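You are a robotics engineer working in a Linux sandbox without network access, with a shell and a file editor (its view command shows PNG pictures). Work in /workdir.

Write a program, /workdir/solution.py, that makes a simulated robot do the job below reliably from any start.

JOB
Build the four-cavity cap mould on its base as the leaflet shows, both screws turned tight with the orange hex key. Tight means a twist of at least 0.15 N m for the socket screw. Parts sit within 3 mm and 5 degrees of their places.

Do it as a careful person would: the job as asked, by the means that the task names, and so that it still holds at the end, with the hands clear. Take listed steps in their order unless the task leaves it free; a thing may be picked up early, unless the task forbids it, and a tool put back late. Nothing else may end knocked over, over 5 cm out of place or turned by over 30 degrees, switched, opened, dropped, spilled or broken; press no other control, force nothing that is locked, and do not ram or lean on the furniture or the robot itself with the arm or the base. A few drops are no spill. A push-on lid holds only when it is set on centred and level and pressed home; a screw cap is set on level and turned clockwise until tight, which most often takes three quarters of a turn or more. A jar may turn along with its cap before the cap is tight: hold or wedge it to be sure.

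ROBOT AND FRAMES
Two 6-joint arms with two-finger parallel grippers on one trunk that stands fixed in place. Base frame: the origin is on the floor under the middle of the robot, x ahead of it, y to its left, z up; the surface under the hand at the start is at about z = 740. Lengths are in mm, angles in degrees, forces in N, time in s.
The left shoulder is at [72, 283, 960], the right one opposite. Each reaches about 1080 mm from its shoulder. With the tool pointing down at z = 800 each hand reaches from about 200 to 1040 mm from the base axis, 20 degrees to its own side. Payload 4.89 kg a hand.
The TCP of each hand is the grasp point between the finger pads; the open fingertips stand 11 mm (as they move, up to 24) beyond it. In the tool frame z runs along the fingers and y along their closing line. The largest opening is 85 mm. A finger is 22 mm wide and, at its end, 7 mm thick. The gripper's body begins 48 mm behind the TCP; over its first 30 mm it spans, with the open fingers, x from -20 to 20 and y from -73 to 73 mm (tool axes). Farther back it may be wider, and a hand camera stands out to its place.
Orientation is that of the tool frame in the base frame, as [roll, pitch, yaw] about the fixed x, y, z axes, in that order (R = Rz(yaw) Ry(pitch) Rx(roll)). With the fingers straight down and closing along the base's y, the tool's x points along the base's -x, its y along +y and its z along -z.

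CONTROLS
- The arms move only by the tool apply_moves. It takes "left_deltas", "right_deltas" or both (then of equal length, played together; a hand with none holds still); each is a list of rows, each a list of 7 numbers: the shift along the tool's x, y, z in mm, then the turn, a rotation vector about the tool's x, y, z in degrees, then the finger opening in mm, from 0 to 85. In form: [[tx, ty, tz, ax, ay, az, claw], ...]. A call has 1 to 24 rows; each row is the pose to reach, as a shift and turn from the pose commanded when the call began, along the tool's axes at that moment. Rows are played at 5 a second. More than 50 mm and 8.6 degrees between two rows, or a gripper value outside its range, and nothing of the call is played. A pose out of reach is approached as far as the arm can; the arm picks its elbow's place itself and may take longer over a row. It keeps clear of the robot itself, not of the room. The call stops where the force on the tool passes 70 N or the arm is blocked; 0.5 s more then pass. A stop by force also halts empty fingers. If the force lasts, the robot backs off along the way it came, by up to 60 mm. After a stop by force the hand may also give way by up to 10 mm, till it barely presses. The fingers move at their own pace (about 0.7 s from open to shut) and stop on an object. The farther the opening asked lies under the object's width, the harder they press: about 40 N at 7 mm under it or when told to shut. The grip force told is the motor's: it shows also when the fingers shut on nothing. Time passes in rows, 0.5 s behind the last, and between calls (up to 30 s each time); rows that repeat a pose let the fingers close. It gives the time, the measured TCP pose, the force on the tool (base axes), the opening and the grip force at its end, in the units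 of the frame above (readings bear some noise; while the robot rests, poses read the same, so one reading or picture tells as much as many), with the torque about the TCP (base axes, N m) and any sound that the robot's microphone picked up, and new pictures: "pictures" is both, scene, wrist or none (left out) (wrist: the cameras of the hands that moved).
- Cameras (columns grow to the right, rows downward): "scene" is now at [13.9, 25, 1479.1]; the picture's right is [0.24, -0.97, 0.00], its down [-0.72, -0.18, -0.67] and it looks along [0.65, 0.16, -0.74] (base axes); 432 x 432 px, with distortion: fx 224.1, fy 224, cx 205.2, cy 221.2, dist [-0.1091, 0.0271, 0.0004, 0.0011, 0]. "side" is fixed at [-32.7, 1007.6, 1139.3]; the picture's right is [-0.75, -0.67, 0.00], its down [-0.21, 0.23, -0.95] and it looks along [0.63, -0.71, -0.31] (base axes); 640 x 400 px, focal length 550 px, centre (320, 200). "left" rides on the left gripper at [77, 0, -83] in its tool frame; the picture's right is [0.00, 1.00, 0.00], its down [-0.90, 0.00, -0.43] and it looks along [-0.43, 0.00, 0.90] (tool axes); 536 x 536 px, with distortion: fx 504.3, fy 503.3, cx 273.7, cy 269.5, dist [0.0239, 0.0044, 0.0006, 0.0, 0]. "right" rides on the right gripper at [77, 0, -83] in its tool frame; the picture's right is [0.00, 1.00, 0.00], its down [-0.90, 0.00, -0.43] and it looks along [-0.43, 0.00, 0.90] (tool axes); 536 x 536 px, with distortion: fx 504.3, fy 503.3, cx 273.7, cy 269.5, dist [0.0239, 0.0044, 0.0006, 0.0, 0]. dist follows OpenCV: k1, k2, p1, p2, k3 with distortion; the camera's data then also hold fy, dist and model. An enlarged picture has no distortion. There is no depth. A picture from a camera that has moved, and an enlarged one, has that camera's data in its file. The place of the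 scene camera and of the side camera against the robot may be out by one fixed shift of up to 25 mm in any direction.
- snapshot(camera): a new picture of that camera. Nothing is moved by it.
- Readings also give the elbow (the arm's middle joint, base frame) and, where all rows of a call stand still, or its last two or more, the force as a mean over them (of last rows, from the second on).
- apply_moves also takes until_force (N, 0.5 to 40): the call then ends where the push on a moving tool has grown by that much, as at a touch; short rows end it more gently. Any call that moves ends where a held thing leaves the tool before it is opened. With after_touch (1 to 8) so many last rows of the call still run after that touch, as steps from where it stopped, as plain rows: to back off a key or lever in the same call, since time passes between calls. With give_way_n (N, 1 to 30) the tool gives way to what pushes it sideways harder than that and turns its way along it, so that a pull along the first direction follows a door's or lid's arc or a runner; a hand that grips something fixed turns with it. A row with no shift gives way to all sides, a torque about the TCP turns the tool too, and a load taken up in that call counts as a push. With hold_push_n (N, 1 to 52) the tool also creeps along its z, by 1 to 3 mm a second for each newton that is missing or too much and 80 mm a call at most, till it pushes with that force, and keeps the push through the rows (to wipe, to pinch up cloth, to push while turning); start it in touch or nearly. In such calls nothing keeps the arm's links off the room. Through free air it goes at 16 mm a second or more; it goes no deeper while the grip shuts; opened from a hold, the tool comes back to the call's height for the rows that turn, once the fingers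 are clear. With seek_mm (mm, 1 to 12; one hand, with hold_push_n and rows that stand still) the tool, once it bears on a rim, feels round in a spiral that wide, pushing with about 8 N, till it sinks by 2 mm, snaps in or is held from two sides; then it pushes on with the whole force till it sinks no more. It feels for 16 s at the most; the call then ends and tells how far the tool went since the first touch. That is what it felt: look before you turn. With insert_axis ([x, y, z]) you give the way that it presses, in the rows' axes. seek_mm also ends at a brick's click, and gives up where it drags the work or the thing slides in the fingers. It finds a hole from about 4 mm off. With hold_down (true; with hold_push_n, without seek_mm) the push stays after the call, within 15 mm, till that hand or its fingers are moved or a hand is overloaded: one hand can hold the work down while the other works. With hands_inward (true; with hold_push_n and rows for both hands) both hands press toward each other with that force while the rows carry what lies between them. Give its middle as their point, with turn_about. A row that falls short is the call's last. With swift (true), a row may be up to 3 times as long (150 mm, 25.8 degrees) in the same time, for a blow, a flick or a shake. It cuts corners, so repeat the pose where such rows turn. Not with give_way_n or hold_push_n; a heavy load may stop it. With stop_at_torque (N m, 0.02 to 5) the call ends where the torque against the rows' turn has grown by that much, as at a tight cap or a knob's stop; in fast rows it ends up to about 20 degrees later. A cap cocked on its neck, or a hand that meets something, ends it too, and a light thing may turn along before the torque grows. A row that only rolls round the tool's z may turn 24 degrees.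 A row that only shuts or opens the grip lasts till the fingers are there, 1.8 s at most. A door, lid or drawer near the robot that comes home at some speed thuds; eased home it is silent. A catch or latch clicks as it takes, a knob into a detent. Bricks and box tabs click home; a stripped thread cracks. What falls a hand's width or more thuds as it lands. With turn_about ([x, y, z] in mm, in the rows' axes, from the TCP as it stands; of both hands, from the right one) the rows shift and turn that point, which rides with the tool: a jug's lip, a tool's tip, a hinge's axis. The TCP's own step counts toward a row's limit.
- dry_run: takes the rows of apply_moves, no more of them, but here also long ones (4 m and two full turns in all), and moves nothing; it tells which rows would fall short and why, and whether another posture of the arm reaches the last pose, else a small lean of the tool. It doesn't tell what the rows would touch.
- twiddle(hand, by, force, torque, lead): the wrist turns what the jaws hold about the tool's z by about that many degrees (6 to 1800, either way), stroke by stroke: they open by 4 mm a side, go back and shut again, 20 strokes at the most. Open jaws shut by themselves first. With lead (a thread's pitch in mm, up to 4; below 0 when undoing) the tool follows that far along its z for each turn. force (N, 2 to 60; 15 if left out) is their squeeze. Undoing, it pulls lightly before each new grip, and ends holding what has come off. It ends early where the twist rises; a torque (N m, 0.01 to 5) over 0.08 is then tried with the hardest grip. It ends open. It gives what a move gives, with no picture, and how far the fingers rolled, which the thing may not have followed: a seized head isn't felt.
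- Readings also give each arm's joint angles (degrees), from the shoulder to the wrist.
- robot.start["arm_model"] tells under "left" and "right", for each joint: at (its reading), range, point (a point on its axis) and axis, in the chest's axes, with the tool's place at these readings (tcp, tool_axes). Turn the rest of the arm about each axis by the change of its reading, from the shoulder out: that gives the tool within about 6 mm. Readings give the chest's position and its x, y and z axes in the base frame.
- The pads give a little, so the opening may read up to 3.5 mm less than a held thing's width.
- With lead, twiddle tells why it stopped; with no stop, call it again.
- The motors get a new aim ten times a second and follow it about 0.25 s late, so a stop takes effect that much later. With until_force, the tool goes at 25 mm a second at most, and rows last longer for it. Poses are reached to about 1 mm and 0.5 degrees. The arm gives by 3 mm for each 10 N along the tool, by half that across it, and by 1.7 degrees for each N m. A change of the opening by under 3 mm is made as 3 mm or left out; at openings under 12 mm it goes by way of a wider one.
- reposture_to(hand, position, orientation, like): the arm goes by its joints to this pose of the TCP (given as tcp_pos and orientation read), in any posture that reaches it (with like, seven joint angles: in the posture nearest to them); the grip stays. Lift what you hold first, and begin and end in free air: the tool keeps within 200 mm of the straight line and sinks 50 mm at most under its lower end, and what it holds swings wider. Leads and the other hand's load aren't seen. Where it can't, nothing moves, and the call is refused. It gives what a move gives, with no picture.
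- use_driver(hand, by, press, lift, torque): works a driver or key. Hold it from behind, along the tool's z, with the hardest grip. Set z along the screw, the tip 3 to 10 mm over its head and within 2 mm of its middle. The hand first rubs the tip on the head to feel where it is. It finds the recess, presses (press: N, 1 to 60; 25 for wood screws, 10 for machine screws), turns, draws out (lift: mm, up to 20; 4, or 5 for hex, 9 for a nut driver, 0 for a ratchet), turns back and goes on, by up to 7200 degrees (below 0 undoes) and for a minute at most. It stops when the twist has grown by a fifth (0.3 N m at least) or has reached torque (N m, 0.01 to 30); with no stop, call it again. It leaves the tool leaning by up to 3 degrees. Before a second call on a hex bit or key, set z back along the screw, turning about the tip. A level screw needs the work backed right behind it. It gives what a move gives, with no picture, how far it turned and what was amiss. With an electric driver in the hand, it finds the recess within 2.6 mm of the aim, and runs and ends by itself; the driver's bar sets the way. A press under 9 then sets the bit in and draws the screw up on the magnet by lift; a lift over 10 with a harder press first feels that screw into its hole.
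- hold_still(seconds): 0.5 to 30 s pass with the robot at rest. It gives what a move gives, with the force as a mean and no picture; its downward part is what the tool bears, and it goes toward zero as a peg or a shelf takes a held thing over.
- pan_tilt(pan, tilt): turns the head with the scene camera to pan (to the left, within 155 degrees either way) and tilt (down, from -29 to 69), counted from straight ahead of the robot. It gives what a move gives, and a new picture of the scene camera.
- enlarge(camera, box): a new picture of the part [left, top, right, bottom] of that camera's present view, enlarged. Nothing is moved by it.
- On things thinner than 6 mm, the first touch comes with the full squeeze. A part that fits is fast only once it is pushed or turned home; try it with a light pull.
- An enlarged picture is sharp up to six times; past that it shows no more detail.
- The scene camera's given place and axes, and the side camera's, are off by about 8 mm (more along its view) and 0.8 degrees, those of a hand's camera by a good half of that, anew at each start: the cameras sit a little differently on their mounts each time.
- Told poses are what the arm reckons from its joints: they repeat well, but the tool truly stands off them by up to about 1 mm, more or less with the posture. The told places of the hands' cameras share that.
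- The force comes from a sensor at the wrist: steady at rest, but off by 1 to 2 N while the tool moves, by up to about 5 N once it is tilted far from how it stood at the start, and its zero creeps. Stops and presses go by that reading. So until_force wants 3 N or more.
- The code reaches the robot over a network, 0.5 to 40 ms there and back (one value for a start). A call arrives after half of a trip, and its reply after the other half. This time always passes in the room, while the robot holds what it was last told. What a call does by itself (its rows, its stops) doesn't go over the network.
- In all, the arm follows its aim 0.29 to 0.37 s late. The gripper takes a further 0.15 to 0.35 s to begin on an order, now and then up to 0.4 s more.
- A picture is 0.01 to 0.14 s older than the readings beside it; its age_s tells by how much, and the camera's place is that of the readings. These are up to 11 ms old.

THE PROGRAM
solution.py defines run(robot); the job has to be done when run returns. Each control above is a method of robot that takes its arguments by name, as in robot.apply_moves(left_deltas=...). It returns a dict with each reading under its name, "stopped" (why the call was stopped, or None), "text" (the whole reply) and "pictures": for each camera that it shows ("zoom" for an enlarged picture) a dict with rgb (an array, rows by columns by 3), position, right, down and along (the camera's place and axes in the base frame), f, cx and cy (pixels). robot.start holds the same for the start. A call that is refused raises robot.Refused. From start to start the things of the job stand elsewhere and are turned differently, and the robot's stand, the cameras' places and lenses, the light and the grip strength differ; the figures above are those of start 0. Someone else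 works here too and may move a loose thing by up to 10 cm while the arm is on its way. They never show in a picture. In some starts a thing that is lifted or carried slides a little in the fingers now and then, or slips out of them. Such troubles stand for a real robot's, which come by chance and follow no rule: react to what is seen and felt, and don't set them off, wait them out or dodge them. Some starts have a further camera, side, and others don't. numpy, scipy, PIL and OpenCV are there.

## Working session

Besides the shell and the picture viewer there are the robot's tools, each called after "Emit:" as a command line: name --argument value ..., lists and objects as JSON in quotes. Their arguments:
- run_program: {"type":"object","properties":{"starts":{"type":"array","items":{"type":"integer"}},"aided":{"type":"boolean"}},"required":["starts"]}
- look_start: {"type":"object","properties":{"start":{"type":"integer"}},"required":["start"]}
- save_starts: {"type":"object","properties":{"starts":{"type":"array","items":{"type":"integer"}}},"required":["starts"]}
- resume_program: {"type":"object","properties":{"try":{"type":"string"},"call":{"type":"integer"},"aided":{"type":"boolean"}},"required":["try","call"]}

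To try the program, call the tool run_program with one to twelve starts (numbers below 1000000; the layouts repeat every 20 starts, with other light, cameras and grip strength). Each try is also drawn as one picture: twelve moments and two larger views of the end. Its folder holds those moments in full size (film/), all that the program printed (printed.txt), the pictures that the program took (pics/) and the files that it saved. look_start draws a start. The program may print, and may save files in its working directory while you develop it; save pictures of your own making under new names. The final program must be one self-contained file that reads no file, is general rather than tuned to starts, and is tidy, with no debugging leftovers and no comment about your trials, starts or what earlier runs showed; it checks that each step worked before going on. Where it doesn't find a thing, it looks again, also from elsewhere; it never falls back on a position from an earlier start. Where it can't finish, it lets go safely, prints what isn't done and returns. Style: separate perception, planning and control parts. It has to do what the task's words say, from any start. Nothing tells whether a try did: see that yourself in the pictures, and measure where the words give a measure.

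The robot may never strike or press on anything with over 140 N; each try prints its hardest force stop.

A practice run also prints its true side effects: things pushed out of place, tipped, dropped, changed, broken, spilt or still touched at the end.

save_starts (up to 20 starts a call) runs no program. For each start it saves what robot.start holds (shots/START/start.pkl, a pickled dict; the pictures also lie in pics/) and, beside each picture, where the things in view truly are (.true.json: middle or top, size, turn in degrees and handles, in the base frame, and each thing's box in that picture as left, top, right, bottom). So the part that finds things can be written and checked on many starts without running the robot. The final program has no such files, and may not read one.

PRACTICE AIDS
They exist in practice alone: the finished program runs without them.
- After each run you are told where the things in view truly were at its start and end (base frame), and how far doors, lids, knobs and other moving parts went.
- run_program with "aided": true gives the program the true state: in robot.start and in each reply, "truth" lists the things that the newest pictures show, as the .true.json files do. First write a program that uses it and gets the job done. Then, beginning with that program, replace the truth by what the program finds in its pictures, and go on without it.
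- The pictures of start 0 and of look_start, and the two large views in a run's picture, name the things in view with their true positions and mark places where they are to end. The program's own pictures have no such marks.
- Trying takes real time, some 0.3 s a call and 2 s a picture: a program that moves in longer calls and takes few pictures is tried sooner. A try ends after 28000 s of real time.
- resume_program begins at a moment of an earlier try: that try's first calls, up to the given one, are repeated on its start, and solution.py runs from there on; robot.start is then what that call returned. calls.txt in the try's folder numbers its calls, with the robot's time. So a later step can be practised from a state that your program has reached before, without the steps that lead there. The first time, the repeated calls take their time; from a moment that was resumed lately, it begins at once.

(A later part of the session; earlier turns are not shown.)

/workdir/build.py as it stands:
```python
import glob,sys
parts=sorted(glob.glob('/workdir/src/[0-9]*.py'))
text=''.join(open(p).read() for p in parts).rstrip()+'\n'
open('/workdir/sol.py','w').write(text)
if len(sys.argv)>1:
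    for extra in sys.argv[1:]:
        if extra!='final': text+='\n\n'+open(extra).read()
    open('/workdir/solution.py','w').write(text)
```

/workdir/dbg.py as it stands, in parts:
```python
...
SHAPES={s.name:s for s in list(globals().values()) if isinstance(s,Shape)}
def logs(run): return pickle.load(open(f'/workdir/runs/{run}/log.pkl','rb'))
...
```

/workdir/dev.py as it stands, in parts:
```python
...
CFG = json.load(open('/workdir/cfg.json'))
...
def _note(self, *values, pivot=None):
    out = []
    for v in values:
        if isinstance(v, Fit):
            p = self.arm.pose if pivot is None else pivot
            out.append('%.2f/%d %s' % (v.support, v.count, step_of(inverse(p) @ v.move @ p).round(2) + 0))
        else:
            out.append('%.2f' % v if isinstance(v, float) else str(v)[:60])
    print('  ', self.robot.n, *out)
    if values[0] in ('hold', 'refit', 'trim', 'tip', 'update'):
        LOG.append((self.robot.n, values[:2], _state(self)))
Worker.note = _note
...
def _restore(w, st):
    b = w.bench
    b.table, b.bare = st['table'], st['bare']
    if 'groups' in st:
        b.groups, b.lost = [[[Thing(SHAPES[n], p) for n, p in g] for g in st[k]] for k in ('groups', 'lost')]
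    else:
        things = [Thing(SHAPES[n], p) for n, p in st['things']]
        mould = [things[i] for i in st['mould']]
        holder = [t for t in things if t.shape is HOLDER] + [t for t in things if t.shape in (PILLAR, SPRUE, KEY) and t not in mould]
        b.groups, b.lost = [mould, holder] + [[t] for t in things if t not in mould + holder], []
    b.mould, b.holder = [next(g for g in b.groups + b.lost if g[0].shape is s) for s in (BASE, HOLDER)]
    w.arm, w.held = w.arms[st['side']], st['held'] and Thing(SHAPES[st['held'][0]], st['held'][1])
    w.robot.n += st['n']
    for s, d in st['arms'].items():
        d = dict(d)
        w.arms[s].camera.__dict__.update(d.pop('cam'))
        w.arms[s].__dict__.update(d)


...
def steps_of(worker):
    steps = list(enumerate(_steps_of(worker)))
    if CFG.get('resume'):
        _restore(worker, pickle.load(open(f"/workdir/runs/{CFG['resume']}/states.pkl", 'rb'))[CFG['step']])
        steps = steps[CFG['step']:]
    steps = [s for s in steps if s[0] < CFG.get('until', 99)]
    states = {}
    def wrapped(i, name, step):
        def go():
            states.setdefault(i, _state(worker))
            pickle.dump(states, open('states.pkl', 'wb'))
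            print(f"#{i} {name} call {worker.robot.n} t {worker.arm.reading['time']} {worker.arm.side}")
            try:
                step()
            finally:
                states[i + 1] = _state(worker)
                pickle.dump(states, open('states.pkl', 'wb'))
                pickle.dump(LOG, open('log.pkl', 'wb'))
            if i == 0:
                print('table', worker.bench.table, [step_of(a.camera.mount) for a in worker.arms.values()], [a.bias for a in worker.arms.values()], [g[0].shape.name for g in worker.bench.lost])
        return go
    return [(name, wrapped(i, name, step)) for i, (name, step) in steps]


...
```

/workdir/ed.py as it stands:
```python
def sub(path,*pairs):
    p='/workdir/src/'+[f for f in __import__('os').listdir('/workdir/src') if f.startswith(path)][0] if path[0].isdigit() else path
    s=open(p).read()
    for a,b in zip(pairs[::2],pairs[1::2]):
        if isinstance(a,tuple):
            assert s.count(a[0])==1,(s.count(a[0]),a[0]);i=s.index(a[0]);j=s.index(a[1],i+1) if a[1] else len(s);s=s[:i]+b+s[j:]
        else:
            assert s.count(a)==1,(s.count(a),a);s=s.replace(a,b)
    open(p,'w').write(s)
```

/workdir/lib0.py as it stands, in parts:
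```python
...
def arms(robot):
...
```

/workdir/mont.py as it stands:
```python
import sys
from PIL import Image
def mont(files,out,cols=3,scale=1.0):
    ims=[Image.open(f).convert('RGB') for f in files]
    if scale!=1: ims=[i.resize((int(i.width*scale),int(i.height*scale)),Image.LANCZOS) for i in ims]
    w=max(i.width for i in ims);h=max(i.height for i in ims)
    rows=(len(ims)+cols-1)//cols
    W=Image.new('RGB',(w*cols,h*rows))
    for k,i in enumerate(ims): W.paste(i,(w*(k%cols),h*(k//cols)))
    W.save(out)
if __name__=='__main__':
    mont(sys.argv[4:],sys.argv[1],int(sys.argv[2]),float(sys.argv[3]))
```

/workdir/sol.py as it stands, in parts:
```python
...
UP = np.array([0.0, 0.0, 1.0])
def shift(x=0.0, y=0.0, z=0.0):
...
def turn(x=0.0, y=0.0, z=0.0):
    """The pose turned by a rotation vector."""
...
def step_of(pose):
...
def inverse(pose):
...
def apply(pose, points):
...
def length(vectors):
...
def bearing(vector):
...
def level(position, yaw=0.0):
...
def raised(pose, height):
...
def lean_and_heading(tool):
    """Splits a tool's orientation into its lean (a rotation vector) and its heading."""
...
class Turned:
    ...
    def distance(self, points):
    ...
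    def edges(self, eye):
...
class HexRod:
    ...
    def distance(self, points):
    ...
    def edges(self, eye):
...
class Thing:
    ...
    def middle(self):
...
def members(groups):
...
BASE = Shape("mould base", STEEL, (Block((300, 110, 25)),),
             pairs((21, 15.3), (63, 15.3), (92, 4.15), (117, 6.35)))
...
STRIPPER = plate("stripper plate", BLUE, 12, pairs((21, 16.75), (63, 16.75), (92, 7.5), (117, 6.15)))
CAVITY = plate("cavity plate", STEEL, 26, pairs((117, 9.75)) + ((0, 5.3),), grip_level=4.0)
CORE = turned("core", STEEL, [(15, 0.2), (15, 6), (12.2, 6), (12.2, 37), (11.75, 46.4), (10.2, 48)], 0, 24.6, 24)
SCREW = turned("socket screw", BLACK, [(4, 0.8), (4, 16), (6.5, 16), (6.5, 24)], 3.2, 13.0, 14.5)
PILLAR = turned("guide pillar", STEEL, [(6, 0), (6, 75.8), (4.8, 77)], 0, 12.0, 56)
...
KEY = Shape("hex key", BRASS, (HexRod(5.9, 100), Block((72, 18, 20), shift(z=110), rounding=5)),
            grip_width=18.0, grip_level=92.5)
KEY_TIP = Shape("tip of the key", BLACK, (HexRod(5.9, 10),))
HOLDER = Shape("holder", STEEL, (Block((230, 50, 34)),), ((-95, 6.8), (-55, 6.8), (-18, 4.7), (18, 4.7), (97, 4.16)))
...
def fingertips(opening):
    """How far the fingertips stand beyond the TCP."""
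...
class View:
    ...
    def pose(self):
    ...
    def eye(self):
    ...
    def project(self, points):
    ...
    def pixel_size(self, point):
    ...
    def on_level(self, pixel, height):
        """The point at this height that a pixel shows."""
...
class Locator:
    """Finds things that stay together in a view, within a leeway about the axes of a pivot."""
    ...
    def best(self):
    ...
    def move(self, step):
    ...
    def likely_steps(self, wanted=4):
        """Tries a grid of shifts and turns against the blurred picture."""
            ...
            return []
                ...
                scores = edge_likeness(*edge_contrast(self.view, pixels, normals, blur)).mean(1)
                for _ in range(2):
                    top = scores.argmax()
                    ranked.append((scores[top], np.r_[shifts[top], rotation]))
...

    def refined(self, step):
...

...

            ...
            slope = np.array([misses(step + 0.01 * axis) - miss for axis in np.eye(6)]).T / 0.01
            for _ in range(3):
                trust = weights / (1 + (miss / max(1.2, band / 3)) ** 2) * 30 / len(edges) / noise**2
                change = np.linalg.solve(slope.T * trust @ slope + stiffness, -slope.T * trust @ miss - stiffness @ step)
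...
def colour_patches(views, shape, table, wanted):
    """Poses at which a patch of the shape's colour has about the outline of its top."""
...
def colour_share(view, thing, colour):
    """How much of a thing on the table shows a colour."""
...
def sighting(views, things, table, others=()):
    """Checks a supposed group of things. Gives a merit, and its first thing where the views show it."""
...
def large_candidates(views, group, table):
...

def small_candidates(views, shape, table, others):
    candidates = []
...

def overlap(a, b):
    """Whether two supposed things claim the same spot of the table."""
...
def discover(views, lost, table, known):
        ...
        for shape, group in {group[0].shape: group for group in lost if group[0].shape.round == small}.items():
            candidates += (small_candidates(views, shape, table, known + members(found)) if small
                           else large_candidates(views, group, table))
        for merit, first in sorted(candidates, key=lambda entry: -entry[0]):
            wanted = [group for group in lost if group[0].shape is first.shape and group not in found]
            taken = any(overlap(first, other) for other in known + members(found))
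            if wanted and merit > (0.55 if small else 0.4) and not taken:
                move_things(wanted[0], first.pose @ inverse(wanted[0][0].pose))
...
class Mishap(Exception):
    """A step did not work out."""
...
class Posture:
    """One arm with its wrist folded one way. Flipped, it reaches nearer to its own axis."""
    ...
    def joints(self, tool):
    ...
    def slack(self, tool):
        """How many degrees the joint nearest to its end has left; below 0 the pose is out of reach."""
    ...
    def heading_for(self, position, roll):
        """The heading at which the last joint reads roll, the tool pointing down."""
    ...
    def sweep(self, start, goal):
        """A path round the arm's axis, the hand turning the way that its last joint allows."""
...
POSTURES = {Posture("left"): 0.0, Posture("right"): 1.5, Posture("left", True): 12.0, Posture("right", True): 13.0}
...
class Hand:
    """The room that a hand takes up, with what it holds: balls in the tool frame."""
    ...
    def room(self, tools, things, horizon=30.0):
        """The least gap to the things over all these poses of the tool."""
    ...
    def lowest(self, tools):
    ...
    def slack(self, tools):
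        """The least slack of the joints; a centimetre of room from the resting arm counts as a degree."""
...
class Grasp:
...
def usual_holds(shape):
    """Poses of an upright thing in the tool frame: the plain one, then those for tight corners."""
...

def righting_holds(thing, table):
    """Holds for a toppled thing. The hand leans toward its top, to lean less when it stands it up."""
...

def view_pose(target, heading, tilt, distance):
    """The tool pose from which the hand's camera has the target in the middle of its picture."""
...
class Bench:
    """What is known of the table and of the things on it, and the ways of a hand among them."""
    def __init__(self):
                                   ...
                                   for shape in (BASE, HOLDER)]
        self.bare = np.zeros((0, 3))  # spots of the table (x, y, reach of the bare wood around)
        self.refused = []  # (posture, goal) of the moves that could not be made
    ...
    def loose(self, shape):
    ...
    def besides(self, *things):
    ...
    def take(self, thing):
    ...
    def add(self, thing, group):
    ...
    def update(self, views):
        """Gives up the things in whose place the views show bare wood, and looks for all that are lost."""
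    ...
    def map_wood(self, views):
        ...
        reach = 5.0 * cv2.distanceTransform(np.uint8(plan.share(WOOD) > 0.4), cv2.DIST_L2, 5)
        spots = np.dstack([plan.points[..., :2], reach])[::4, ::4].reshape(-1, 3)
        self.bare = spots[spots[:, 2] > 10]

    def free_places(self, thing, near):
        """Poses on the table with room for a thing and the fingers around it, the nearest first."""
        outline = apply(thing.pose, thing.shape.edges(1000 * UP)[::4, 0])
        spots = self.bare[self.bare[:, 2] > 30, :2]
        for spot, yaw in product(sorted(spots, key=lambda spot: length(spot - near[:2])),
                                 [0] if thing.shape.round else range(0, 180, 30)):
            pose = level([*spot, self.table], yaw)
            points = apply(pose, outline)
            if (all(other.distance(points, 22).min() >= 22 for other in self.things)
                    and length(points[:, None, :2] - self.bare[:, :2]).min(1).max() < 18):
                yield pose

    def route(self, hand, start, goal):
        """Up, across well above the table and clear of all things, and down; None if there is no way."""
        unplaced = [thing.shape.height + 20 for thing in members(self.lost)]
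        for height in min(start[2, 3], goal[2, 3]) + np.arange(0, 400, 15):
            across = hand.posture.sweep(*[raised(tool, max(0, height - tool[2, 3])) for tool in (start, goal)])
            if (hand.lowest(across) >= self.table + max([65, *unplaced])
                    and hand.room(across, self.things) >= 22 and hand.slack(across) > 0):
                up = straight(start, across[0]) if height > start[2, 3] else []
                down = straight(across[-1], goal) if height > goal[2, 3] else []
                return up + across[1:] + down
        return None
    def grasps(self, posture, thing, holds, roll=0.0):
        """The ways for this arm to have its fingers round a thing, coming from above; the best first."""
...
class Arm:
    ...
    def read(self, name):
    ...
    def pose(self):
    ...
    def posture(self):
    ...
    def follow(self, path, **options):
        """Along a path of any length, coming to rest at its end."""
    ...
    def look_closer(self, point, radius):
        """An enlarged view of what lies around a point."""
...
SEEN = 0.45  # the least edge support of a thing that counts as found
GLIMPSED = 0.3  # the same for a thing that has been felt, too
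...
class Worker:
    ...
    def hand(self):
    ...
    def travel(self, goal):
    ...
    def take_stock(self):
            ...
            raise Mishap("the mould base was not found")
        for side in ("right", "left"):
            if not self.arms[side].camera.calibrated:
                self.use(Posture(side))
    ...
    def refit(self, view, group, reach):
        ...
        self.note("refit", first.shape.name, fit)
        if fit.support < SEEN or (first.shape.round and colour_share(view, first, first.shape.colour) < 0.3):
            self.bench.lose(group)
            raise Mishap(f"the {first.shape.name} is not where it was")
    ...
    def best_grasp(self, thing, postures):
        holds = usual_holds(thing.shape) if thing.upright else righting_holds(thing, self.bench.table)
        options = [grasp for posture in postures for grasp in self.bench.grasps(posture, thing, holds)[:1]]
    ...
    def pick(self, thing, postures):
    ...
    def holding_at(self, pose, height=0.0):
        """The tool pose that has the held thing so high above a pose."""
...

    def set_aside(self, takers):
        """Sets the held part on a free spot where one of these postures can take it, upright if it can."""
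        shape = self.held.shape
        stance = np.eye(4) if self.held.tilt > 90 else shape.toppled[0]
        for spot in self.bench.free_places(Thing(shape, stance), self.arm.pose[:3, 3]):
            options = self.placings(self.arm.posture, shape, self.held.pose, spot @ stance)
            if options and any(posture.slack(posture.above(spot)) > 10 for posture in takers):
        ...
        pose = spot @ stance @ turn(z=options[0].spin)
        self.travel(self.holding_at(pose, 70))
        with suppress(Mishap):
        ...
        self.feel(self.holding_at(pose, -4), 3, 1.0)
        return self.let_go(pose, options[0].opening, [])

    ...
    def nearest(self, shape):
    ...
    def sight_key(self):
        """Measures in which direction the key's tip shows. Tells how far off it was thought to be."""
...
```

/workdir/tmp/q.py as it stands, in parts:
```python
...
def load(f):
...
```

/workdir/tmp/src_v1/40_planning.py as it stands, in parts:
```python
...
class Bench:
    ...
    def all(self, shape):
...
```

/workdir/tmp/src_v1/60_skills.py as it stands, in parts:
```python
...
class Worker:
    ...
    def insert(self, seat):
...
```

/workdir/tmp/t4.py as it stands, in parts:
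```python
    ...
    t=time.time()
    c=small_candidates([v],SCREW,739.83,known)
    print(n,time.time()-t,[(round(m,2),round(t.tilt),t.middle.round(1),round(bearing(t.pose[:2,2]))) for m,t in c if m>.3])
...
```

View /workdir/tmp/a.png

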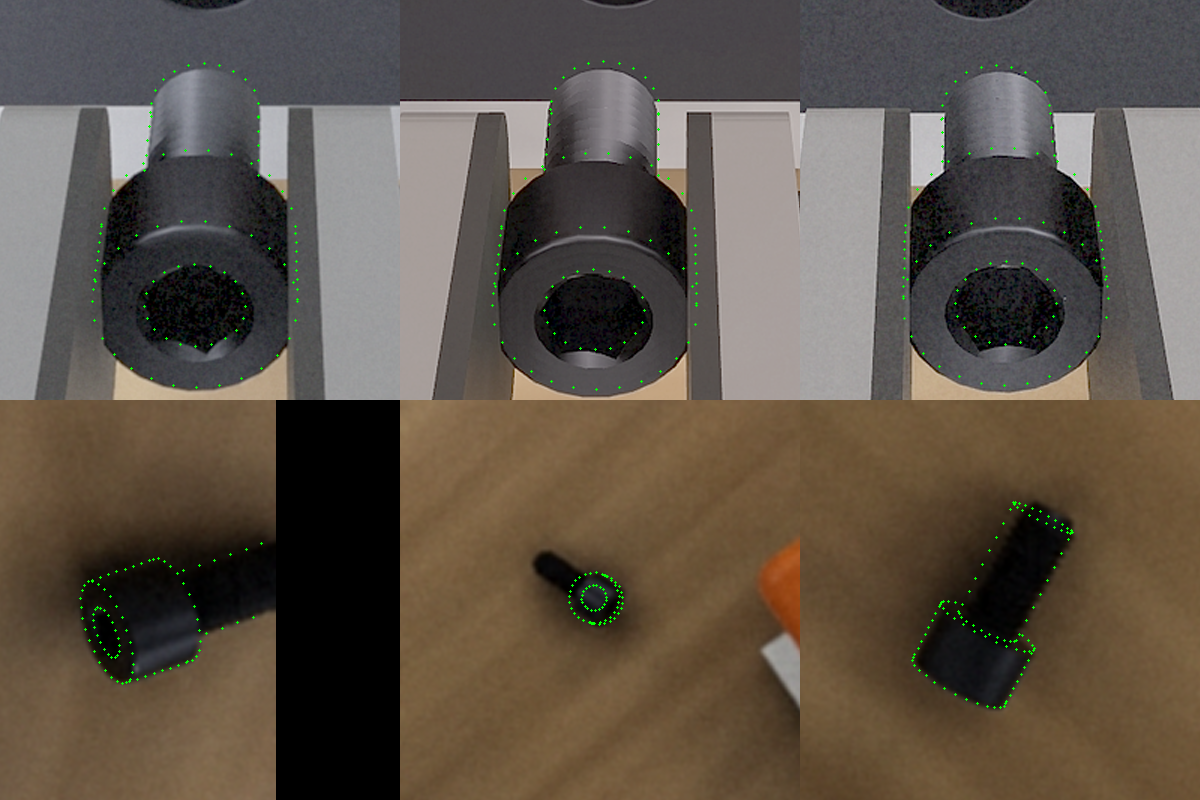

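```bash
cd /workdir && python3 - <<'E'
from ed import sub
sub('20','[(4, 0.8), (4, 16), (6.5, 16), (6.5, 24)], 3.2,','[(3.8, 0.8), (3.8, 16), (6.35, 16), (6.35, 24)], 3.5,')
sub('30',('def small_candidates','def overlap'),'''def silhouettes(view, things):
    mask = np.zeros(view.rgb.shape[:2], np.uint8)
    for thing in things:
        for solid in thing.shape.solids:
            pixels = view.project(apply(thing.pose, np.vstack(solid.edges(1000 * UP))[:, 0]))
            cv2.fillConvexPoly(mask, cv2.convexHull(np.clip(pixels, -9999, 9999).astype(np.int32)), 1)
    return cv2.dilate(mask, np.ones((5, 5))) > 0


class Blots:
    """The blots of one colour in a view that no known thing accounts for."""

    def __init__(self, view, colour, known):
        mask = np.uint8((view.colours == colour) & ~silhouettes(view, known)) & view.beside_fingers
        _, self.labels, stats, self.middles = cv2.connectedComponentsWithStats(
            cv2.morphologyEx(mask, cv2.MORPH_CLOSE, np.ones((5, 5))))
        self.view, self.areas = view, stats[:, cv2.CC_STAT_AREA]

    def poses(self, thing, table):
        """Where the thing would lie if it made one of the blots of about its size."""
        for index in 1 + np.argsort(-self.areas[1:])[:6]:
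            spot = self.view.on_level(self.middles[index], table + thing.middle[2])
            if 0.4 < self.areas[index] * self.view.pixel_size(spot) ** 2 / thing.shape.radius / thing.shape.height < 6:
                yield level([*spot[:2], table]) @ thing.pose

    def explained_by(self, thing):
        """How much of the blot behind it a supposed thing covers."""
        covered = np.bincount(self.labels[silhouettes(self.view, [thing])], minlength=len(self.areas))
        covered[0] = 0
        return covered.max() / self.areas[covered.argmax()]


def small_candidates(view, shape, table, others):
    def sightings(poses):
        return [sighting([view], [Thing(shape, pose)], table, others) for pose in poses
                if not any(overlap(Thing(shape, pose), other) for other in others)]

    standing = sightings(colour_patches([view], shape, table, 10))
    if not view.camera.calibrated:
        return [(merit - 0.15, thing) for merit, thing in standing]
    blots = Blots(view, shape.colour, others)
    toppled = sightings(pose for stance in shape.toppled for pose in blots.poses(Thing(shape, stance), table))
    return [(merit * blots.explained_by(thing), thing) for merit, thing in standing + toppled]


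''',
('            candidates += (small_candidates','        for merit, first'),'''            if small:
                candidates += members(small_candidates(view, shape, table, known + members(found)) for view in views)
            else:
                candidates += large_candidates(views, group, table)
''',
'merit > (0.55 if small else 0.4)','merit > 0.4')
sub('60','''        if fit.support < SEEN or (first.shape.round and colour_share(view, first, first.shape.colour) < 0.3):
''','''        wrong_colour = first.shape.round and colour_share(view, first, first.shape.colour) < 0.3
        if fit.support < (SEEN if first.upright else GLIMPSED) or wrong_colour:
''')
E
python3 build.py dev.py; sed -i 's/small_candidates(\[v\]/small_candidates(v/' tmp/t4.py; python3 tmp/t4.py; cat tmp/t2.py | head -30; echo '{"resume":"020_start28","step":7}' > cfg.json
```

```text
142 0.9889070987701416 [(np.float64(0.62), 81, array([ 425.5, -152.3,  745.5]), 17)]
145 2.1774139404296875 [(np.float64(0.47), 0, array([ 433.3, -149.4,  752.2]), 0), (np.float64(0.63), 81, array([ 425.3, -152.2,  745.5]), 16)]
147 0.7907016277313232 [(np.float64(0.52), 80, array([ 425.6, -152.1,  745.5]), 17)]
import sys;sys.path.insert(0,'/workdir')
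from dbg import *
for n in map(int,sys.argv[1:]):
    views=survey(n);T=truth(n);t=time.time()
    want={BASE:1,RETAINER:1,STRIPPER:1,CAVITY:1,HOLDER:1,LEAFLET:1,**LOOSE}
    f=discover(views,want,740,[])
    err=[min([length(th.middle[:2]-x['centre'][:2]) for th in f if th.shape.name==x['name']]+[999]) for x in T]
    print(n,'%.1fs'%(time.time()-t),len(f),np.round(err).astype(int),[(th.shape.name[:7],*map(round,th.pose[:2,3]),round(bearing(th.pose[:2,0]))) for th in f if th.shape in(SCREW,LOCATOR,LEAFLET,HOLDER)])
    print('   ',[(s.name[:5],[round(float(m),2) for m,_ in large_candidates(views,s,740)]) for s in (BASE,CAVITY,HOLDER,LEAFLET)])
sheet([draw(v,f) for v in views],4)
```

```bash
cd /workdir && python3 - <<'E'
from ed import sub
sub('dev.py',"        w.arms[s].__dict__.update(d)\n","        if length((d['commanded'] - w.arms[s].pose)[:3, 3]) > 2:\n            d.update(commanded=w.arms[s].pose, claw=0 if w.held and s == w.arm.side else w.arms[s].opening)\n        w.arms[s].__dict__.update(d)\n",
"    w.robot.n += st['n']","    w.robot.n += CFG.get('call', st['n'])")
sub('60','''        for side in ("right", "left"):
            if not self.arms''','''        self.bench.map_wood(self.surveyed)
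        for side in ("right", "left"):
            if not self.arms''')
E
python3 build.py dev.py; echo '{"resume":"020_start28","step":7,"call":137}' > cfg.json
```

```text
(no output)
```

Emit:
resume_program --try "020_start28" --call 137

```text
start 28: the program ran to its end; ended at 391 s after 35 calls; force stops 0; side effects: none; picture: runs/023_start28/film.png
truly, at the start (base frame, mm): mould base middle [459.0, 278.0, 752.0], turned -89.0 degrees; core retainer plate middle [253.0, 723.0, 746.0], turned -99.0 degrees; stripper plate middle [395.0, 613.0, 746.0], turned -93.0 degrees; cavity plate middle [566.0, 677.0, 753.0], turned 60.0 degrees; core middle [553.0, 373.0, 764.0], turned 136.0 degrees; stripper ring middle [340.0, 393.0, 746.0], turned -83.0 degrees; core middle [306.0, 160.0, 764.0], turned 0.0 degrees; stripper ring middle [335.0, 2.0, 746.0], turned -71.0 degrees; core middle [389.0, 81.0, 764.0], turned 14.0 degrees; stripper ring middle [225.0, 136.0, 746.0], turned -177.0 degrees; core middle [251.0, -153.0, 764.0], turned 178.0 degrees; stripper ring middle [296.0, 71.0, 746.0], turned 176.0 degrees; guide pillar middle [518.0, 82.0, 783.0], turned -96.0 degrees; guide bush middle [641.0, -24.0, 756.0], turned 156.0 degrees; guide pillar middle [514.0, 42.0, 783.0], turned -96.0 degrees; guide bush middle [259.0, -9.0, 756.0], turned -74.0 degrees
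truly, at the end (base frame, mm): mould base middle [459.0, 278.0, 752.0], turned -89.0 degrees; core retainer plate middle [459.0, 278.0, 771.0], turned -89.0 degrees; stripper plate middle [395.0, 613.0, 746.0], turned -93.0 degrees; cavity plate middle [566.0, 677.0, 753.0], turned 60.0 degrees; core middle [460.0, 215.0, 783.0], turned 47.0 degrees; stripper ring middle [340.0, 393.0, 746.0], turned -83.0 degrees; core middle [459.0, 299.0, 783.0], turned -59.0 degrees; stripper ring middle [335.0, 2.0, 746.0], turned -71.0 degrees; core middle [459.0, 257.0, 783.0], turned -44.0 degrees; stripper ring middle [225.0, 136.0, 746.0], turned -177.0 degrees; core middle [458.0, 341.0, 783.0], turned -32.0 degrees; stripper ring middle [296.0, 71.0, 746.0], turned 176.0 degrees; guide pillar middle [518.0, 82.0, 783.0], turned -96.0 degrees; guide bush middle [641.0, -24.0, 756.0], turned 156.0 degrees; guide pillar middle [514.0, 42.0, 783.0], turned -96.0 degrees; guide bush middle [259.0, -9.0, 756.0], turned -74.0 degrees
the socket screw is not where it was; trying again
no hand can get at the socket screw; trying again
no hand can get at the socket screw; trying again
no hand can get at the socket screw; trying again
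no hand can get at the socket screw; trying again
no hand can get at the socket screw; trying again
no hand can get at the socket screw; trying again
Stopped: no hand can get at the socket screw. Not done: fit the socket screw, tighten a screw, tighten a screw, put the key back, fit the guide pillar, fit the guide pillar, fit the stripper plate, fi | seeks 0 | real 113 s
```

```bash
cd /workdir; cut -c1-150 runs/023_start28/log.txt | head -60
```

```text
#7 fit the socket screw call 139 t 297.4 left
   141 refit socket screw 0.20/99 [-9.5 -0.6  2.   0.   0.   0. ]
the socket screw is not where it was; trying again
   146 update []
#7 fit the socket screw call 146 t 314.0 left
no hand can get at the socket screw; trying again
   150 update []
#7 fit the socket screw call 150 t 328.2 left
no hand can get at the socket screw; trying again
   154 update []
#7 fit the socket screw call 154 t 338.9 left
no hand can get at the socket screw; trying again
   158 update []
#7 fit the socket screw call 158 t 349.6 left
no hand can get at the socket screw; trying again
   162 update []
#7 fit the socket screw call 162 t 360.4 left
no hand can get at the socket screw; trying again
   166 update []
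#7 fit the socket screw call 166 t 370.8 left
no hand can get at the socket screw; trying again
   170 update []
#7 fit the socket screw call 170 t 381.3 left
Stopped: no hand can get at the socket screw. Not done: fit the socket screw, tighten a screw, tighten a screw, put the key back, fit the guide pillar
```

```bash
cd /workdir && cat >> dbg.py <<'E'
def bench_at(run,n=None,step=None):
    st=pickle.load(open(f'/workdir/runs/{run}/states.pkl','rb'))[step] if step is not None else [s for k,_,s in logs(run) if k<=n][-1]
    b=Bench();b.table,b.bare=st['table'],st['bare']
    b.groups,b.lost=[[[Thing(SHAPES[n],p) for n,p in g] for g in st[k]] for k in ('groups','lost')]
    b.mould,b.holder=[next(g for g in b.groups+b.lost if g[0].shape is s) for s in (BASE,HOLDER)]
    return b,st
E
cat > tmp/t5.py <<'E'
import sys; sys.path.insert(0,'/workdir')
from dbg import *
b,st=bench_at('023_start28',150)
t=b.loose(SCREW)[0];print(t.middle,t.tilt,bearing(t.pose[:2,2]))
for p in POSTURES:
  for h in righting_holds(t,b.table):
    tool=Grasp(p,h,180,29,0).tool(t.pose);hand=Hand(p,29)
    tools=[raised(tool,z) for z in (0,15,35,60,90)]
    print(p,round(hand.slack([tool,raised(tool,170)]),1),p.joints(tool).round(),round(hand.lowest([tool])-b.table,1),[(o.shape.name,round(hand.room(tools,[o]))) for o in b.besides(t) if hand.room(tools,[o])<20])
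E
python3 tmp/t5.py
```

```text
[ 425.32 -152.1   745.5 ] 80.49999999748725 15.868223324459612
Posture(side='left', flipped=False) 24.5 [  37.   47.    0.   80.  108.   67. -131.] 1.6 [('holder', 13), ('hex key', -31)]
Posture(side='left', flipped=False) 24.7 [  34.   51.    0.   75.   98.   60. -137.] 1.6 [('holder', 6), ('hex key', -39)]
Posture(side='left', flipped=False) 23.7 [  40.   44.    0.   86.  119.   75. -125.] 1.7 [('hex key', -28)]
Posture(side='right', flipped=False) -2.9 [  18.   31.    0.  108.  109.   89. -178.] 1.6 [('holder', 13), ('hex key', -31)]
Posture(side='right', flipped=False) -3.3 [  18.   37.    0.   99.   96.   89. -178.] 1.6 [('holder', 6), ('hex key', -39)]
Posture(side='right', flipped=False) -2.5 [  19.   26.    0.  117.  125.   89. -177.] 1.7 [('hex key', -28)]
Posture(side='left', flipped=True) -12.0 [ 37.  84.   0.  14. 259. -67.  49.] 1.6 [('holder', 13), ('hex key', -31)]
Posture(side='left', flipped=True) -12.0 [ 34.  94.   0.   0. 246. -60.  43.] 1.6 [('holder', 6), ('hex key', -39)]
Posture(side='left', flipped=True) -4.3 [ 40.  75.   0.  28. 273. -75.  55.] 1.7 [('hex key', -28)]
Posture(side='right', flipped=True) -8.7 [ 18.  58.   0.  74. 282. -89.   2.] 1.6 [('holder', 13), ('hex key', -31)]
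Posture(side='right', flipped=True) 2.2 [ 18.  64.   0.  66. 271. -89.   2.] 1.6 [('holder', 6), ('hex key', -39)]
Posture(side='right', flipped=True) -3.7 [ 19.  50.   0.  84. -65. -89.   3.] 1.7 [('hex key', -28)]
```

```bash
cd /workdir && python3 - <<'E'
from ed import sub
sub('40',('def righting_holds','def view_pose'),'''def holds_for(thing, table):
    """For a toppled thing the hand best leans toward its top, to lean less when it stands it up."""
    if thing.upright:
        return usual_holds(thing.shape)
    shape, holds = thing.shape, []
    height = apply(thing.pose, shape.waist)[2] - table
    for lean, camera_side in [(30, 0), (40, 0), (18, 0), *product((0, -20), (0, 180))]:
        depth = min(12.0, (height - 1.2 - 6 * np.sin(np.radians(abs(lean)))) / np.cos(np.radians(lean)))
        holds.append(inverse(shift(*shape.waist) @ turn(y=180 + thing.tilt - lean) @ shift(x=-5 * np.sign(lean))
                             @ turn(z=camera_side) @ shift(z=depth - fingertips(shape.grip_width))))
    return holds


''',
('    def free_places','    def route'),'''    def free_places(self, thing, near):
        """The thing at spots of the table with room for it and the fingers, the nearest first."""
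        outline = apply(thing.pose, thing.shape.edges(1000 * UP)[::4, 0])
        spots = sorted(self.bare, key=lambda spot: length(spot - near[:2]))
        for spot, yaw in product(spots, [0] if thing.shape.round and thing.upright else range(0, 360, 24)):
            pose = level([*spot, self.table], yaw)
            points = apply(pose, outline)
            if (length(points[:, None, :2] - self.bare).min(1).max() < 45
                    and all(other.distance(points, 22).min() >= 22 for other in self.things)):
                yield Thing(thing.shape, pose @ thing.pose)

    def resting_place(self, posture, held, near, takers):
        """Where and how to set a held part down, upright if the hold allows, for one of the takers."""
        for stance in [np.eye(4)] + held.shape.toppled[:1]:
            resting = Thing(held.shape, stance)
            for thing in self.free_places(resting, near) if abs(180 - held.tilt - resting.tilt) < 70 else []:
                placings = self.grasps(posture, thing, [held.pose])
                if placings and any(self.grasps(taker, thing, holds_for(thing, self.table)[:1]) for taker in takers):
                    return thing.pose, placings[0]
        raise Mishap(f"there is no free spot for the {held.shape.name}")

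''',
('        spots = np.dstack([plan','\n    def free_places'),'''        self.bare = plan.points[::6, ::6, :2][reach[::6, ::6] > 35]
''',
"np.zeros((0, 3))  # spots of the table (x, y, reach of the bare wood around)","np.zeros((0, 2))  # spots of the table with bare wood all around")
sub('60',
"holds = usual_holds(thing.shape) if thing.upright else righting_holds(thing, self.bench.table)","holds = holds_for(thing, self.bench.table)",
('    def set_aside','        self.travel(self.holding_at(pose, 70))'),'''    def set_aside(self, takers):
        """Sets the held part on a free spot of the table, where one of these postures can take it."""
        shape = self.held.shape
        pose, placing = self.bench.resting_place(self.arm.posture, self.held, self.arm.pose[:3, 3], takers)
        pose = pose @ turn(z=placing.spin)
''',
"options[0].opening, [])","placing.opening, [])",
"        for _ in range(2):\n            if not (thing.upright","        for _ in range(3):\n            if not (thing.upright")
sub('dev.py',"    b.table, b.bare = st['table'], st['bare']","    b.table, b.bare = st['table'], st['bare'] if st['bare'].shape[1] == 2 else st['bare'][st['bare'][:, 2] > 35, :2]")
E
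python3 build.py dev.py; cat > tmp/t5.py <<'E'
import sys; sys.path.insert(0,'/workdir')
from dbg import *
b,st=bench_at('023_start28',150);b.bare=b.bare[b.bare[:,2]>35,:2];print(len(b.bare))
t=b.loose(SCREW)[0]
for k in range(3):
    t0=time.time()
    g=min([g for p in POSTURES for g in b.grasps(p,t,holds_for(t,b.table))[:1]],key=lambda g:g.cost)
    print(g.posture,g.cost,g.spin,lean_and_heading(g.tool(t.pose)),time.time()-t0)
    b.take(t);pose,pl=b.resting_place(g.posture,Thing(SCREW,g.hold),t.middle,list(POSTURES)[:2]);t=Thing(SCREW,pose);b.add(t,[])
    print('  ->',t.middle,t.tilt,pl.cost,lean_and_heading(pl.tool(pose)),time.time()-t0)
for sh in (STRIPPER,CAVITY):
    t=b.loose(sh)[0];b.take(t);t0=time.time()
    pose,pl=b.resting_place(Posture('left'),Thing(sh,usual_holds(sh)[0]),b.mould[0].middle,list(POSTURES)[:2]);print(step_of(pose),time.time()-t0);b.add(t,[])
E
python3 tmp/t5.py
```

```text
713
Posture(side='left', flipped=False) 7.829691087200384 180 (array([ 0.,  0., -0.]), np.float64(15.868223324468667)) 0.7286558151245117
  -> [ 434.33 -159.39  745.5 ] 80.5 6.2492912735253 (array([-0., -0.,  0.]), np.float64(168.0)) 1.3907907009124756
Posture(side='left', flipped=False) 2.062112021845676 180 (array([ -6.24, -29.34,   0.  ]), np.float64(-12.000000000000002)) 0.07533526420593262
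  -> [ 434.72 -159.48  752.23] 0.0 3.0998541776562507 (array([-13.07, -48.78,   0.  ]), np.float64(165.0)) 0.19445347785949707
Posture(side='left', flipped=False) 2.6419901859255734 15 (array([ 0., -0.,  0.]), np.float64(14.999999999999998)) 0.3906590938568115
  -> [ 434.72 -159.48  752.23] 0.0 2.6419901859255734 (array([ 0., -0.,  0.]), np.float64(14.999999999999998)) 0.5214970111846924
[314.72 240.52 739.83   0.     0.   -72.  ] 1.6691956520080566
[314.72 240.52 739.83   0.     0.   -72.  ] 1.2006704807281494
```

Emit:
resume_program --try "020_start28" --call 137

```text
start 28: the program ran to its end; ended at 488 s after 95 calls; force stops 0; side effects: cm key is still touched; picture: runs/024_start28/film.png
truly, at the start (base frame, mm): mould base middle [459.0, 278.0, 752.0], turned -89.0 degrees; core retainer plate middle [253.0, 723.0, 746.0], turned -99.0 degrees; stripper plate middle [395.0, 613.0, 746.0], turned -93.0 degrees; cavity plate middle [566.0, 677.0, 753.0], turned 60.0 degrees; core middle [553.0, 373.0, 764.0], turned 136.0 degrees; stripper ring middle [340.0, 393.0, 746.0], turned -83.0 degrees; core middle [306.0, 160.0, 764.0], turned 0.0 degrees; stripper ring middle [335.0, 2.0, 746.0], turned -71.0 degrees; core middle [389.0, 81.0, 764.0], turned 14.0 degrees; stripper ring middle [225.0, 136.0, 746.0], turned -177.0 degrees; core middle [251.0, -153.0, 764.0], turned 178.0 degrees; stripper ring middle [296.0, 71.0, 746.0], turned 176.0 degrees; guide pillar middle [518.0, 82.0, 783.0], turned -96.0 degrees; guide bush middle [641.0, -24.0, 756.0], turned 156.0 degrees; guide pillar middle [514.0, 42.0, 783.0], turned -96.0 degrees; guide bush middle [259.0, -9.0, 756.0], turned -74.0 degrees
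truly, at the end (base frame, mm): mould base middle [459.0, 278.0, 752.0], turned -89.0 degrees; core retainer plate middle [459.0, 278.0, 771.0], turned -89.0 degrees; stripper plate middle [395.0, 613.0, 746.0], turned -93.0 degrees; cavity plate middle [566.0, 677.0, 753.0], turned 60.0 degrees; core middle [460.0, 215.0, 783.0], turned 47.0 degrees; stripper ring middle [340.0, 393.0, 746.0], turned -83.0 degrees; core middle [459.0, 299.0, 783.0], turned -59.0 degrees; stripper ring middle [335.0, 2.0, 746.0], turned -71.0 degrees; core middle [459.0, 257.0, 783.0], turned -44.0 degrees; stripper ring middle [225.0, 136.0, 746.0], turned -177.0 degrees; core middle [458.0, 341.0, 783.0], turned -32.0 degrees; stripper ring middle [296.0, 71.0, 746.0], turned 176.0 degrees; guide pillar middle [518.0, 82.0, 783.0], turned -96.0 degrees; guide bush middle [641.0, -24.0, 756.0], turned 156.0 degrees; guide pillar middle [514.0, 42.0, 783.0], turned -96.0 degrees; guide bush middle [259.0, -9.0, 756.0], turned -74.0 degrees
the socket screw is not where it was; trying again
CRASH Traceback (most recent call last):
<run_path>.Mishap: the key has slid in the fingers
During handling of the above exception, another exception occurred:
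Traceback (most recent call last):
_pickle.PicklingError: Can't pickle <class '<run_path>.Fit'>: import of module '<run_path>' failed | seeks 0 | real 294 s
```

```bash
cd /workdir; cat > lg.sh <<'E'
#!/bin/bash
# compact log: lg.sh run [from-regex] [lines]
sed -n "/${2:-.}/,\$p" /workdir/runs/$1/log.txt | sed -E 's/ +/ /g; s/\[ /[/g; s/( -?0\.)+ ?\]/]/g; s/ \]/]/g; s/(core retainer|stripper|cavity) plate/\1/; s/(socket|guide|mould) //' | cut -c1-${4:-150} | head -${3:-60}
E
chmod +x lg.sh; ./lg.sh 024_start28 . 130
```

```text
#7 fit the screw call 139 t 297.4 left
 141 refit screw 0.21/99 [-9.3 -0.54 1.96]
the screw is not where it was; trying again
 146 update []
#7 fit the screw call 146 t 315.0 left
 148 refit screw 0.58/101 [-0.05 -0.08 0. 0. 0. -0.41]
 150 refit screw 0.63/100 [-0.25 0.07 0. 0. 0. 0.68]
 156 hold screw 0.65/100 [0.17 0.09 0.13 0.01 0.08] 0.63/100 [-0.85 0.02 1.54 0. -0.51]
 164 refit screw 0.74/99 [-1.47 0.11 0.84 -0.02 0. -0.03]
 166 refit screw 0.67/93 [-0.41 -0.08 0.24 -0.03 0. -0.05]
 172 hold screw 0.67/87 [0.1 -0.13 0. -0.06 0.32] 0.70/75 [-0.25 -0.2 2.22 0.16 13.51]
 180 refit screw 0.81/93 [-1.3 -0.21]
 182 refit screw 0.81/97 [0.33 0.18]
 189 hold screw 0.64/99 [-0.47 -0.09 -0.04 0.31 0.09] 0.68/99 [-0.5 -0.11 -0.06 0.86 0.27]
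 189 refit base 0.82/345 [-0.47 0.45 0. 0. 0. -0.15]
 189 trim core retainer 0.79/138 [0.32 -0.14 0. 0. 0. -0.03]
 192 touch -0.85
 195 trim screw 0.67/77 [0.22 0.41]
#8 tighten a screw call 195 t 413.4 left
 197 refit holder 0.76/413 [-0.48 -0.52 0.02 -0.01 0. -0.15]
 197 trim hex key 0.92/78 [-0.1 -0.95 0. -0.22 -0.07 1.24]
 199 refit holder 0.71/341 [0.21 0.08 -0.01 0. 0. 0.09]
 199 trim hex key 0.93/68 [-0.74 -0.01 0.06 0.04 0.97 -0.26]
 205 refit base 0.70/1153 [-0.01 0.01 0. 0. 0. 0.08]
 205 trim core retainer 0.68/368 [-0.35 0. 0.02 0.01 0. 0.13]
 206 tip 0.87/45 [1.57 -0.17] 0.87/45 [1.57 -0.17]
 208 gauge 0.10
 210 hold 0.78/110 [0. 0. 0. -0.25 -1.15 -0.08]
 210 key [-3.44 -0.17 -117.25 -0.26 1.85 -0.07]
 212 tip 0.67/44 [0.01 0.02] 0.67/44 [0.01 0.01]
 213 trim screw 0.61/68 [-0.06 0.03]
 215 key touch 0.97 [0.]
 217 stroke 0.22 11.78 False [0.3 -0.4 4.7] [-0.18 -0.08 0.03]
 222 tip 0.67/44 [-0.02] 0.67/44 [-0.02 -0.02]
 223 trim screw 0.67/67 [0.35 -0.24 -0.01]
 225 key touch -0.13 [0.9]
 227 stroke 6.53 5.47 False [0.3 -2.7 8.3] [-0.29 0.05 0.02]
 232 tip 0.66/45 [2.22 0.73] 0.66/44 [2.23 0.73]
CRASH Traceback (most recent call last):
 File "solution.py", line 1823, in go
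 step()
 ~~~~^^
 File "solution.py", line 1656, in tighten
 raise Mishap("the key has slid in the fingers")
<run_path>.Mishap: the key has slid in the fingers

During handling of the above exception, another exception occurred:

Traceback (most recent call last):
 File "solution.py", line 1839, in run
 _run(Counted(robot))
 ~~~~^^^^^^^^^^^^^^^^
 File "solution.py", line 1729, in run
 persist(worker, steps[0][1])
 ~~~~~~~^^^^^^^^^^^^^^^^^^^^^
 File "solution.py", line 1708, in persist
 return step()
 File "solution.py", line 1827, in go
 pickle.dump(LOG, open('log.pkl', 'wb'))
 ~~~~~~~~~~~^^^^^^^^^^^^^^^^^^^^^^^^^^^^
_pickle.PicklingError: Can't pickle <class '<run_path>.Fit'>: import of module '<run_path>' failed
```

```bash
cd /workdir && python3 - <<'E'
from ed import sub
sub('dev.py',"values[:2], _state","values[:1], _state",
"    steps = [s for s in steps if s[0] <","    if CFG.get('script'):\n        steps = [(CFG['step'], ('script', lambda: exec(open('/workdir/tmp/' + CFG['script']).read(), {**globals(), 'w': worker})))]\n    steps = [s for s in steps if s[0] <")
E
python3 build.py dev.py; cat > tmp/x1.py <<'E'
w.pick(w.nearest(KEY), [Posture('left')])
L,R=w.arms['left'],w.arms['right']
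tip=np.array([450,100,900.])
w.travel(w.holding_at(level(tip,L.posture.heading_for(tip,150))))
w.sight_key(); print('hold',step_of(turn(y=180)@w.held.pose))
R.follow(R.posture.sweep(R.commanded,view_pose(tip,70,-50,260)))
for roll in (150,105,60,15,-30,-75,-120,-165):
    L.follow(L.posture.sweep(L.commanded,w.holding_at(level(tip,L.posture.heading_for(tip,roll)))))
    v=R.look_closer(tip,20)
    t=Thing(KEY_TIP,L.pose@w.held.pose); piv=level(tip,70)
    f=Locator(v,[t],piv,[0,6,6,0,0,0],held=True).best()
    print(' roll',roll,'%.2f'%f.support,step_of(inverse(piv)@f.move@piv)[:3],apply(inverse(piv),t.pose[:3,3]),round(L.posture.heading_for(tip,roll)-70))
w.sight_key()
raise SystemError
E
echo '{"resume":"024_start28","step":8,"script":"x1.py"}' > cfg.json; sed -n '195p' runs/024_start28/calls.txt
```

```text
195 413.4 s enlarge
```

Emit:
resume_program --try "024_start28" --call 195

```text
start 28: the program ran to its end; ended at 457 s after 30 calls; force stops 0; side effects: cm key is still touched; picture: runs/025_start28/film.png
truly, at the start (base frame, mm): mould base middle [459.0, 278.0, 752.0], turned -89.0 degrees; core retainer plate middle [253.0, 723.0, 746.0], turned -99.0 degrees; stripper plate middle [395.0, 613.0, 746.0], turned -93.0 degrees; cavity plate middle [566.0, 677.0, 753.0], turned 60.0 degrees; core middle [553.0, 373.0, 764.0], turned 136.0 degrees; stripper ring middle [340.0, 393.0, 746.0], turned -83.0 degrees; core middle [306.0, 160.0, 764.0], turned 0.0 degrees; stripper ring middle [335.0, 2.0, 746.0], turned -71.0 degrees; core middle [389.0, 81.0, 764.0], turned 14.0 degrees; stripper ring middle [225.0, 136.0, 746.0], turned -177.0 degrees; core middle [251.0, -153.0, 764.0], turned 178.0 degrees; stripper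 ring middle [296.0, 71.0, 746.0], turned 176.0 degrees; guide pillar middle [518.0, 82.0, 783.0], turned -96.0 degrees; guide bush middle [641.0, -24.0, 756.0], turned 156.0 degrees; guide pillar middle [514.0, 42.0, 783.0], turned -96.0 degrees; guide bush middle [259.0, -9.0, 756.0], turned -74.0 degrees
truly, at the end (base frame, mm): mould base middle [459.0, 278.0, 752.0], turned -89.0 degrees; core retainer plate middle [459.0, 278.0, 771.0], turned -89.0 degrees; stripper plate middle [395.0, 613.0, 746.0], turned -93.0 degrees; cavity plate middle [566.0, 677.0, 753.0], turned 60.0 degrees; core middle [460.0, 215.0, 783.0], turned 47.0 degrees; stripper ring middle [340.0, 393.0, 746.0], turned -83.0 degrees; core middle [459.0, 299.0, 783.0], turned -59.0 degrees; stripper ring middle [335.0, 2.0, 746.0], turned -71.0 degrees; core middle [459.0, 257.0, 783.0], turned -44.0 degrees; stripper ring middle [225.0, 136.0, 746.0], turned -177.0 degrees; core middle [458.0, 341.0, 783.0], turned -32.0 degrees; stripper ring middle [296.0, 71.0, 746.0], turned 176.0 degrees; guide pillar middle [518.0, 82.0, 783.0], turned -96.0 degrees; guide bush middle [641.0, -24.0, 756.0], turned 156.0 degrees; guide pillar middle [514.0, 42.0, 783.0], turned -96.0 degrees; guide bush middle [259.0, -9.0, 756.0], turned -74.0 degrees
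hold [  -1.15   -0.73 -117.25   -0.      3.      0.  ]
 roll 150 0.78 [ 0.   -1.22  0.06] [ 0.56 -0.32  0.07] 56
 roll 105 0.80 [-0.   -0.59  0.09] [-0.5  -0.62 -0.16] 11
 roll 60 0.86 [-0.   -0.04  0.22] [-0.65 -0.14  0.15] -34
 roll 15 0.84 [ 0.   -0.03  0.34] [-0.46  0.79 -0.06] -79
 roll -30 0.76 [ 0.   -0.21  0.4 ] [0.2  0.18 0.14] -124
 roll -75 0.81 [ 0.   -1.11  0.51] [ 0.28 -0.38  0.14] -169
 roll -120 0.86 [ 0.   -1.46  0.41] [ 0.32 -0.33  0.65] -214
 roll -165 0.85 [ 0.   -1.91  0.11] [ 0.14 -0.01 -0.35] -259
CRASH Traceback (most recent call last):
SystemError | seeks 0 | real 54 s
```

```bash
cd /workdir; ./lg.sh 025_start28 . 18; python3 mont.py tmp/a.png 5 0.55 $(ls runs/025_start28/pics/*zoom.png | head -5)
```

```text
#8 script call 197 t 413.4 left
 199 refit holder 0.77/411 [-0.23 -0.86 0.01 0. 0. -0.1]
 199 trim hex key 0.94/99 [-0.59 -1.43 0.03 -0.48 0.24 0.16]
 201 refit holder 0.70/339 [0.08 0.01]
 201 trim hex key 0.92/69 [-0.7 0.7 0.07 0.39 1.13 0.63]
 206 tip 0.94/43 [2.76 -0.73] 0.94/45 [2.77 -0.74]
hold [-1.15 -0.73 -117.25 -0. 3.]
 roll 150 0.78 [0. -1.22 0.06] [0.56 -0.32 0.07] 56
 roll 105 0.80 [-0. -0.59 0.09] [-0.5 -0.62 -0.16] 11
 roll 60 0.86 [-0. -0.04 0.22] [-0.65 -0.14 0.15] -34
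 roll 15 0.84 [0. -0.03 0.34] [-0.46 0.79 -0.06] -79
 roll -30 0.76 [0. -0.21 0.4] [0.2 0.18 0.14] -124
 roll -75 0.81 [0. -1.11 0.51] [0.28 -0.38 0.14] -169
 roll -120 0.86 [0. -1.46 0.41] [0.32 -0.33 0.65] -214
 roll -165 0.85 [0. -1.91 0.11] [0.14 -0.01 -0.35] -259
 225 tip 0.81/43 [-0.07 0.39] 0.81/43 [-0.07 0.39]
CRASH Traceback (most recent call last):
 File "solution.py", line 1841, in run
```

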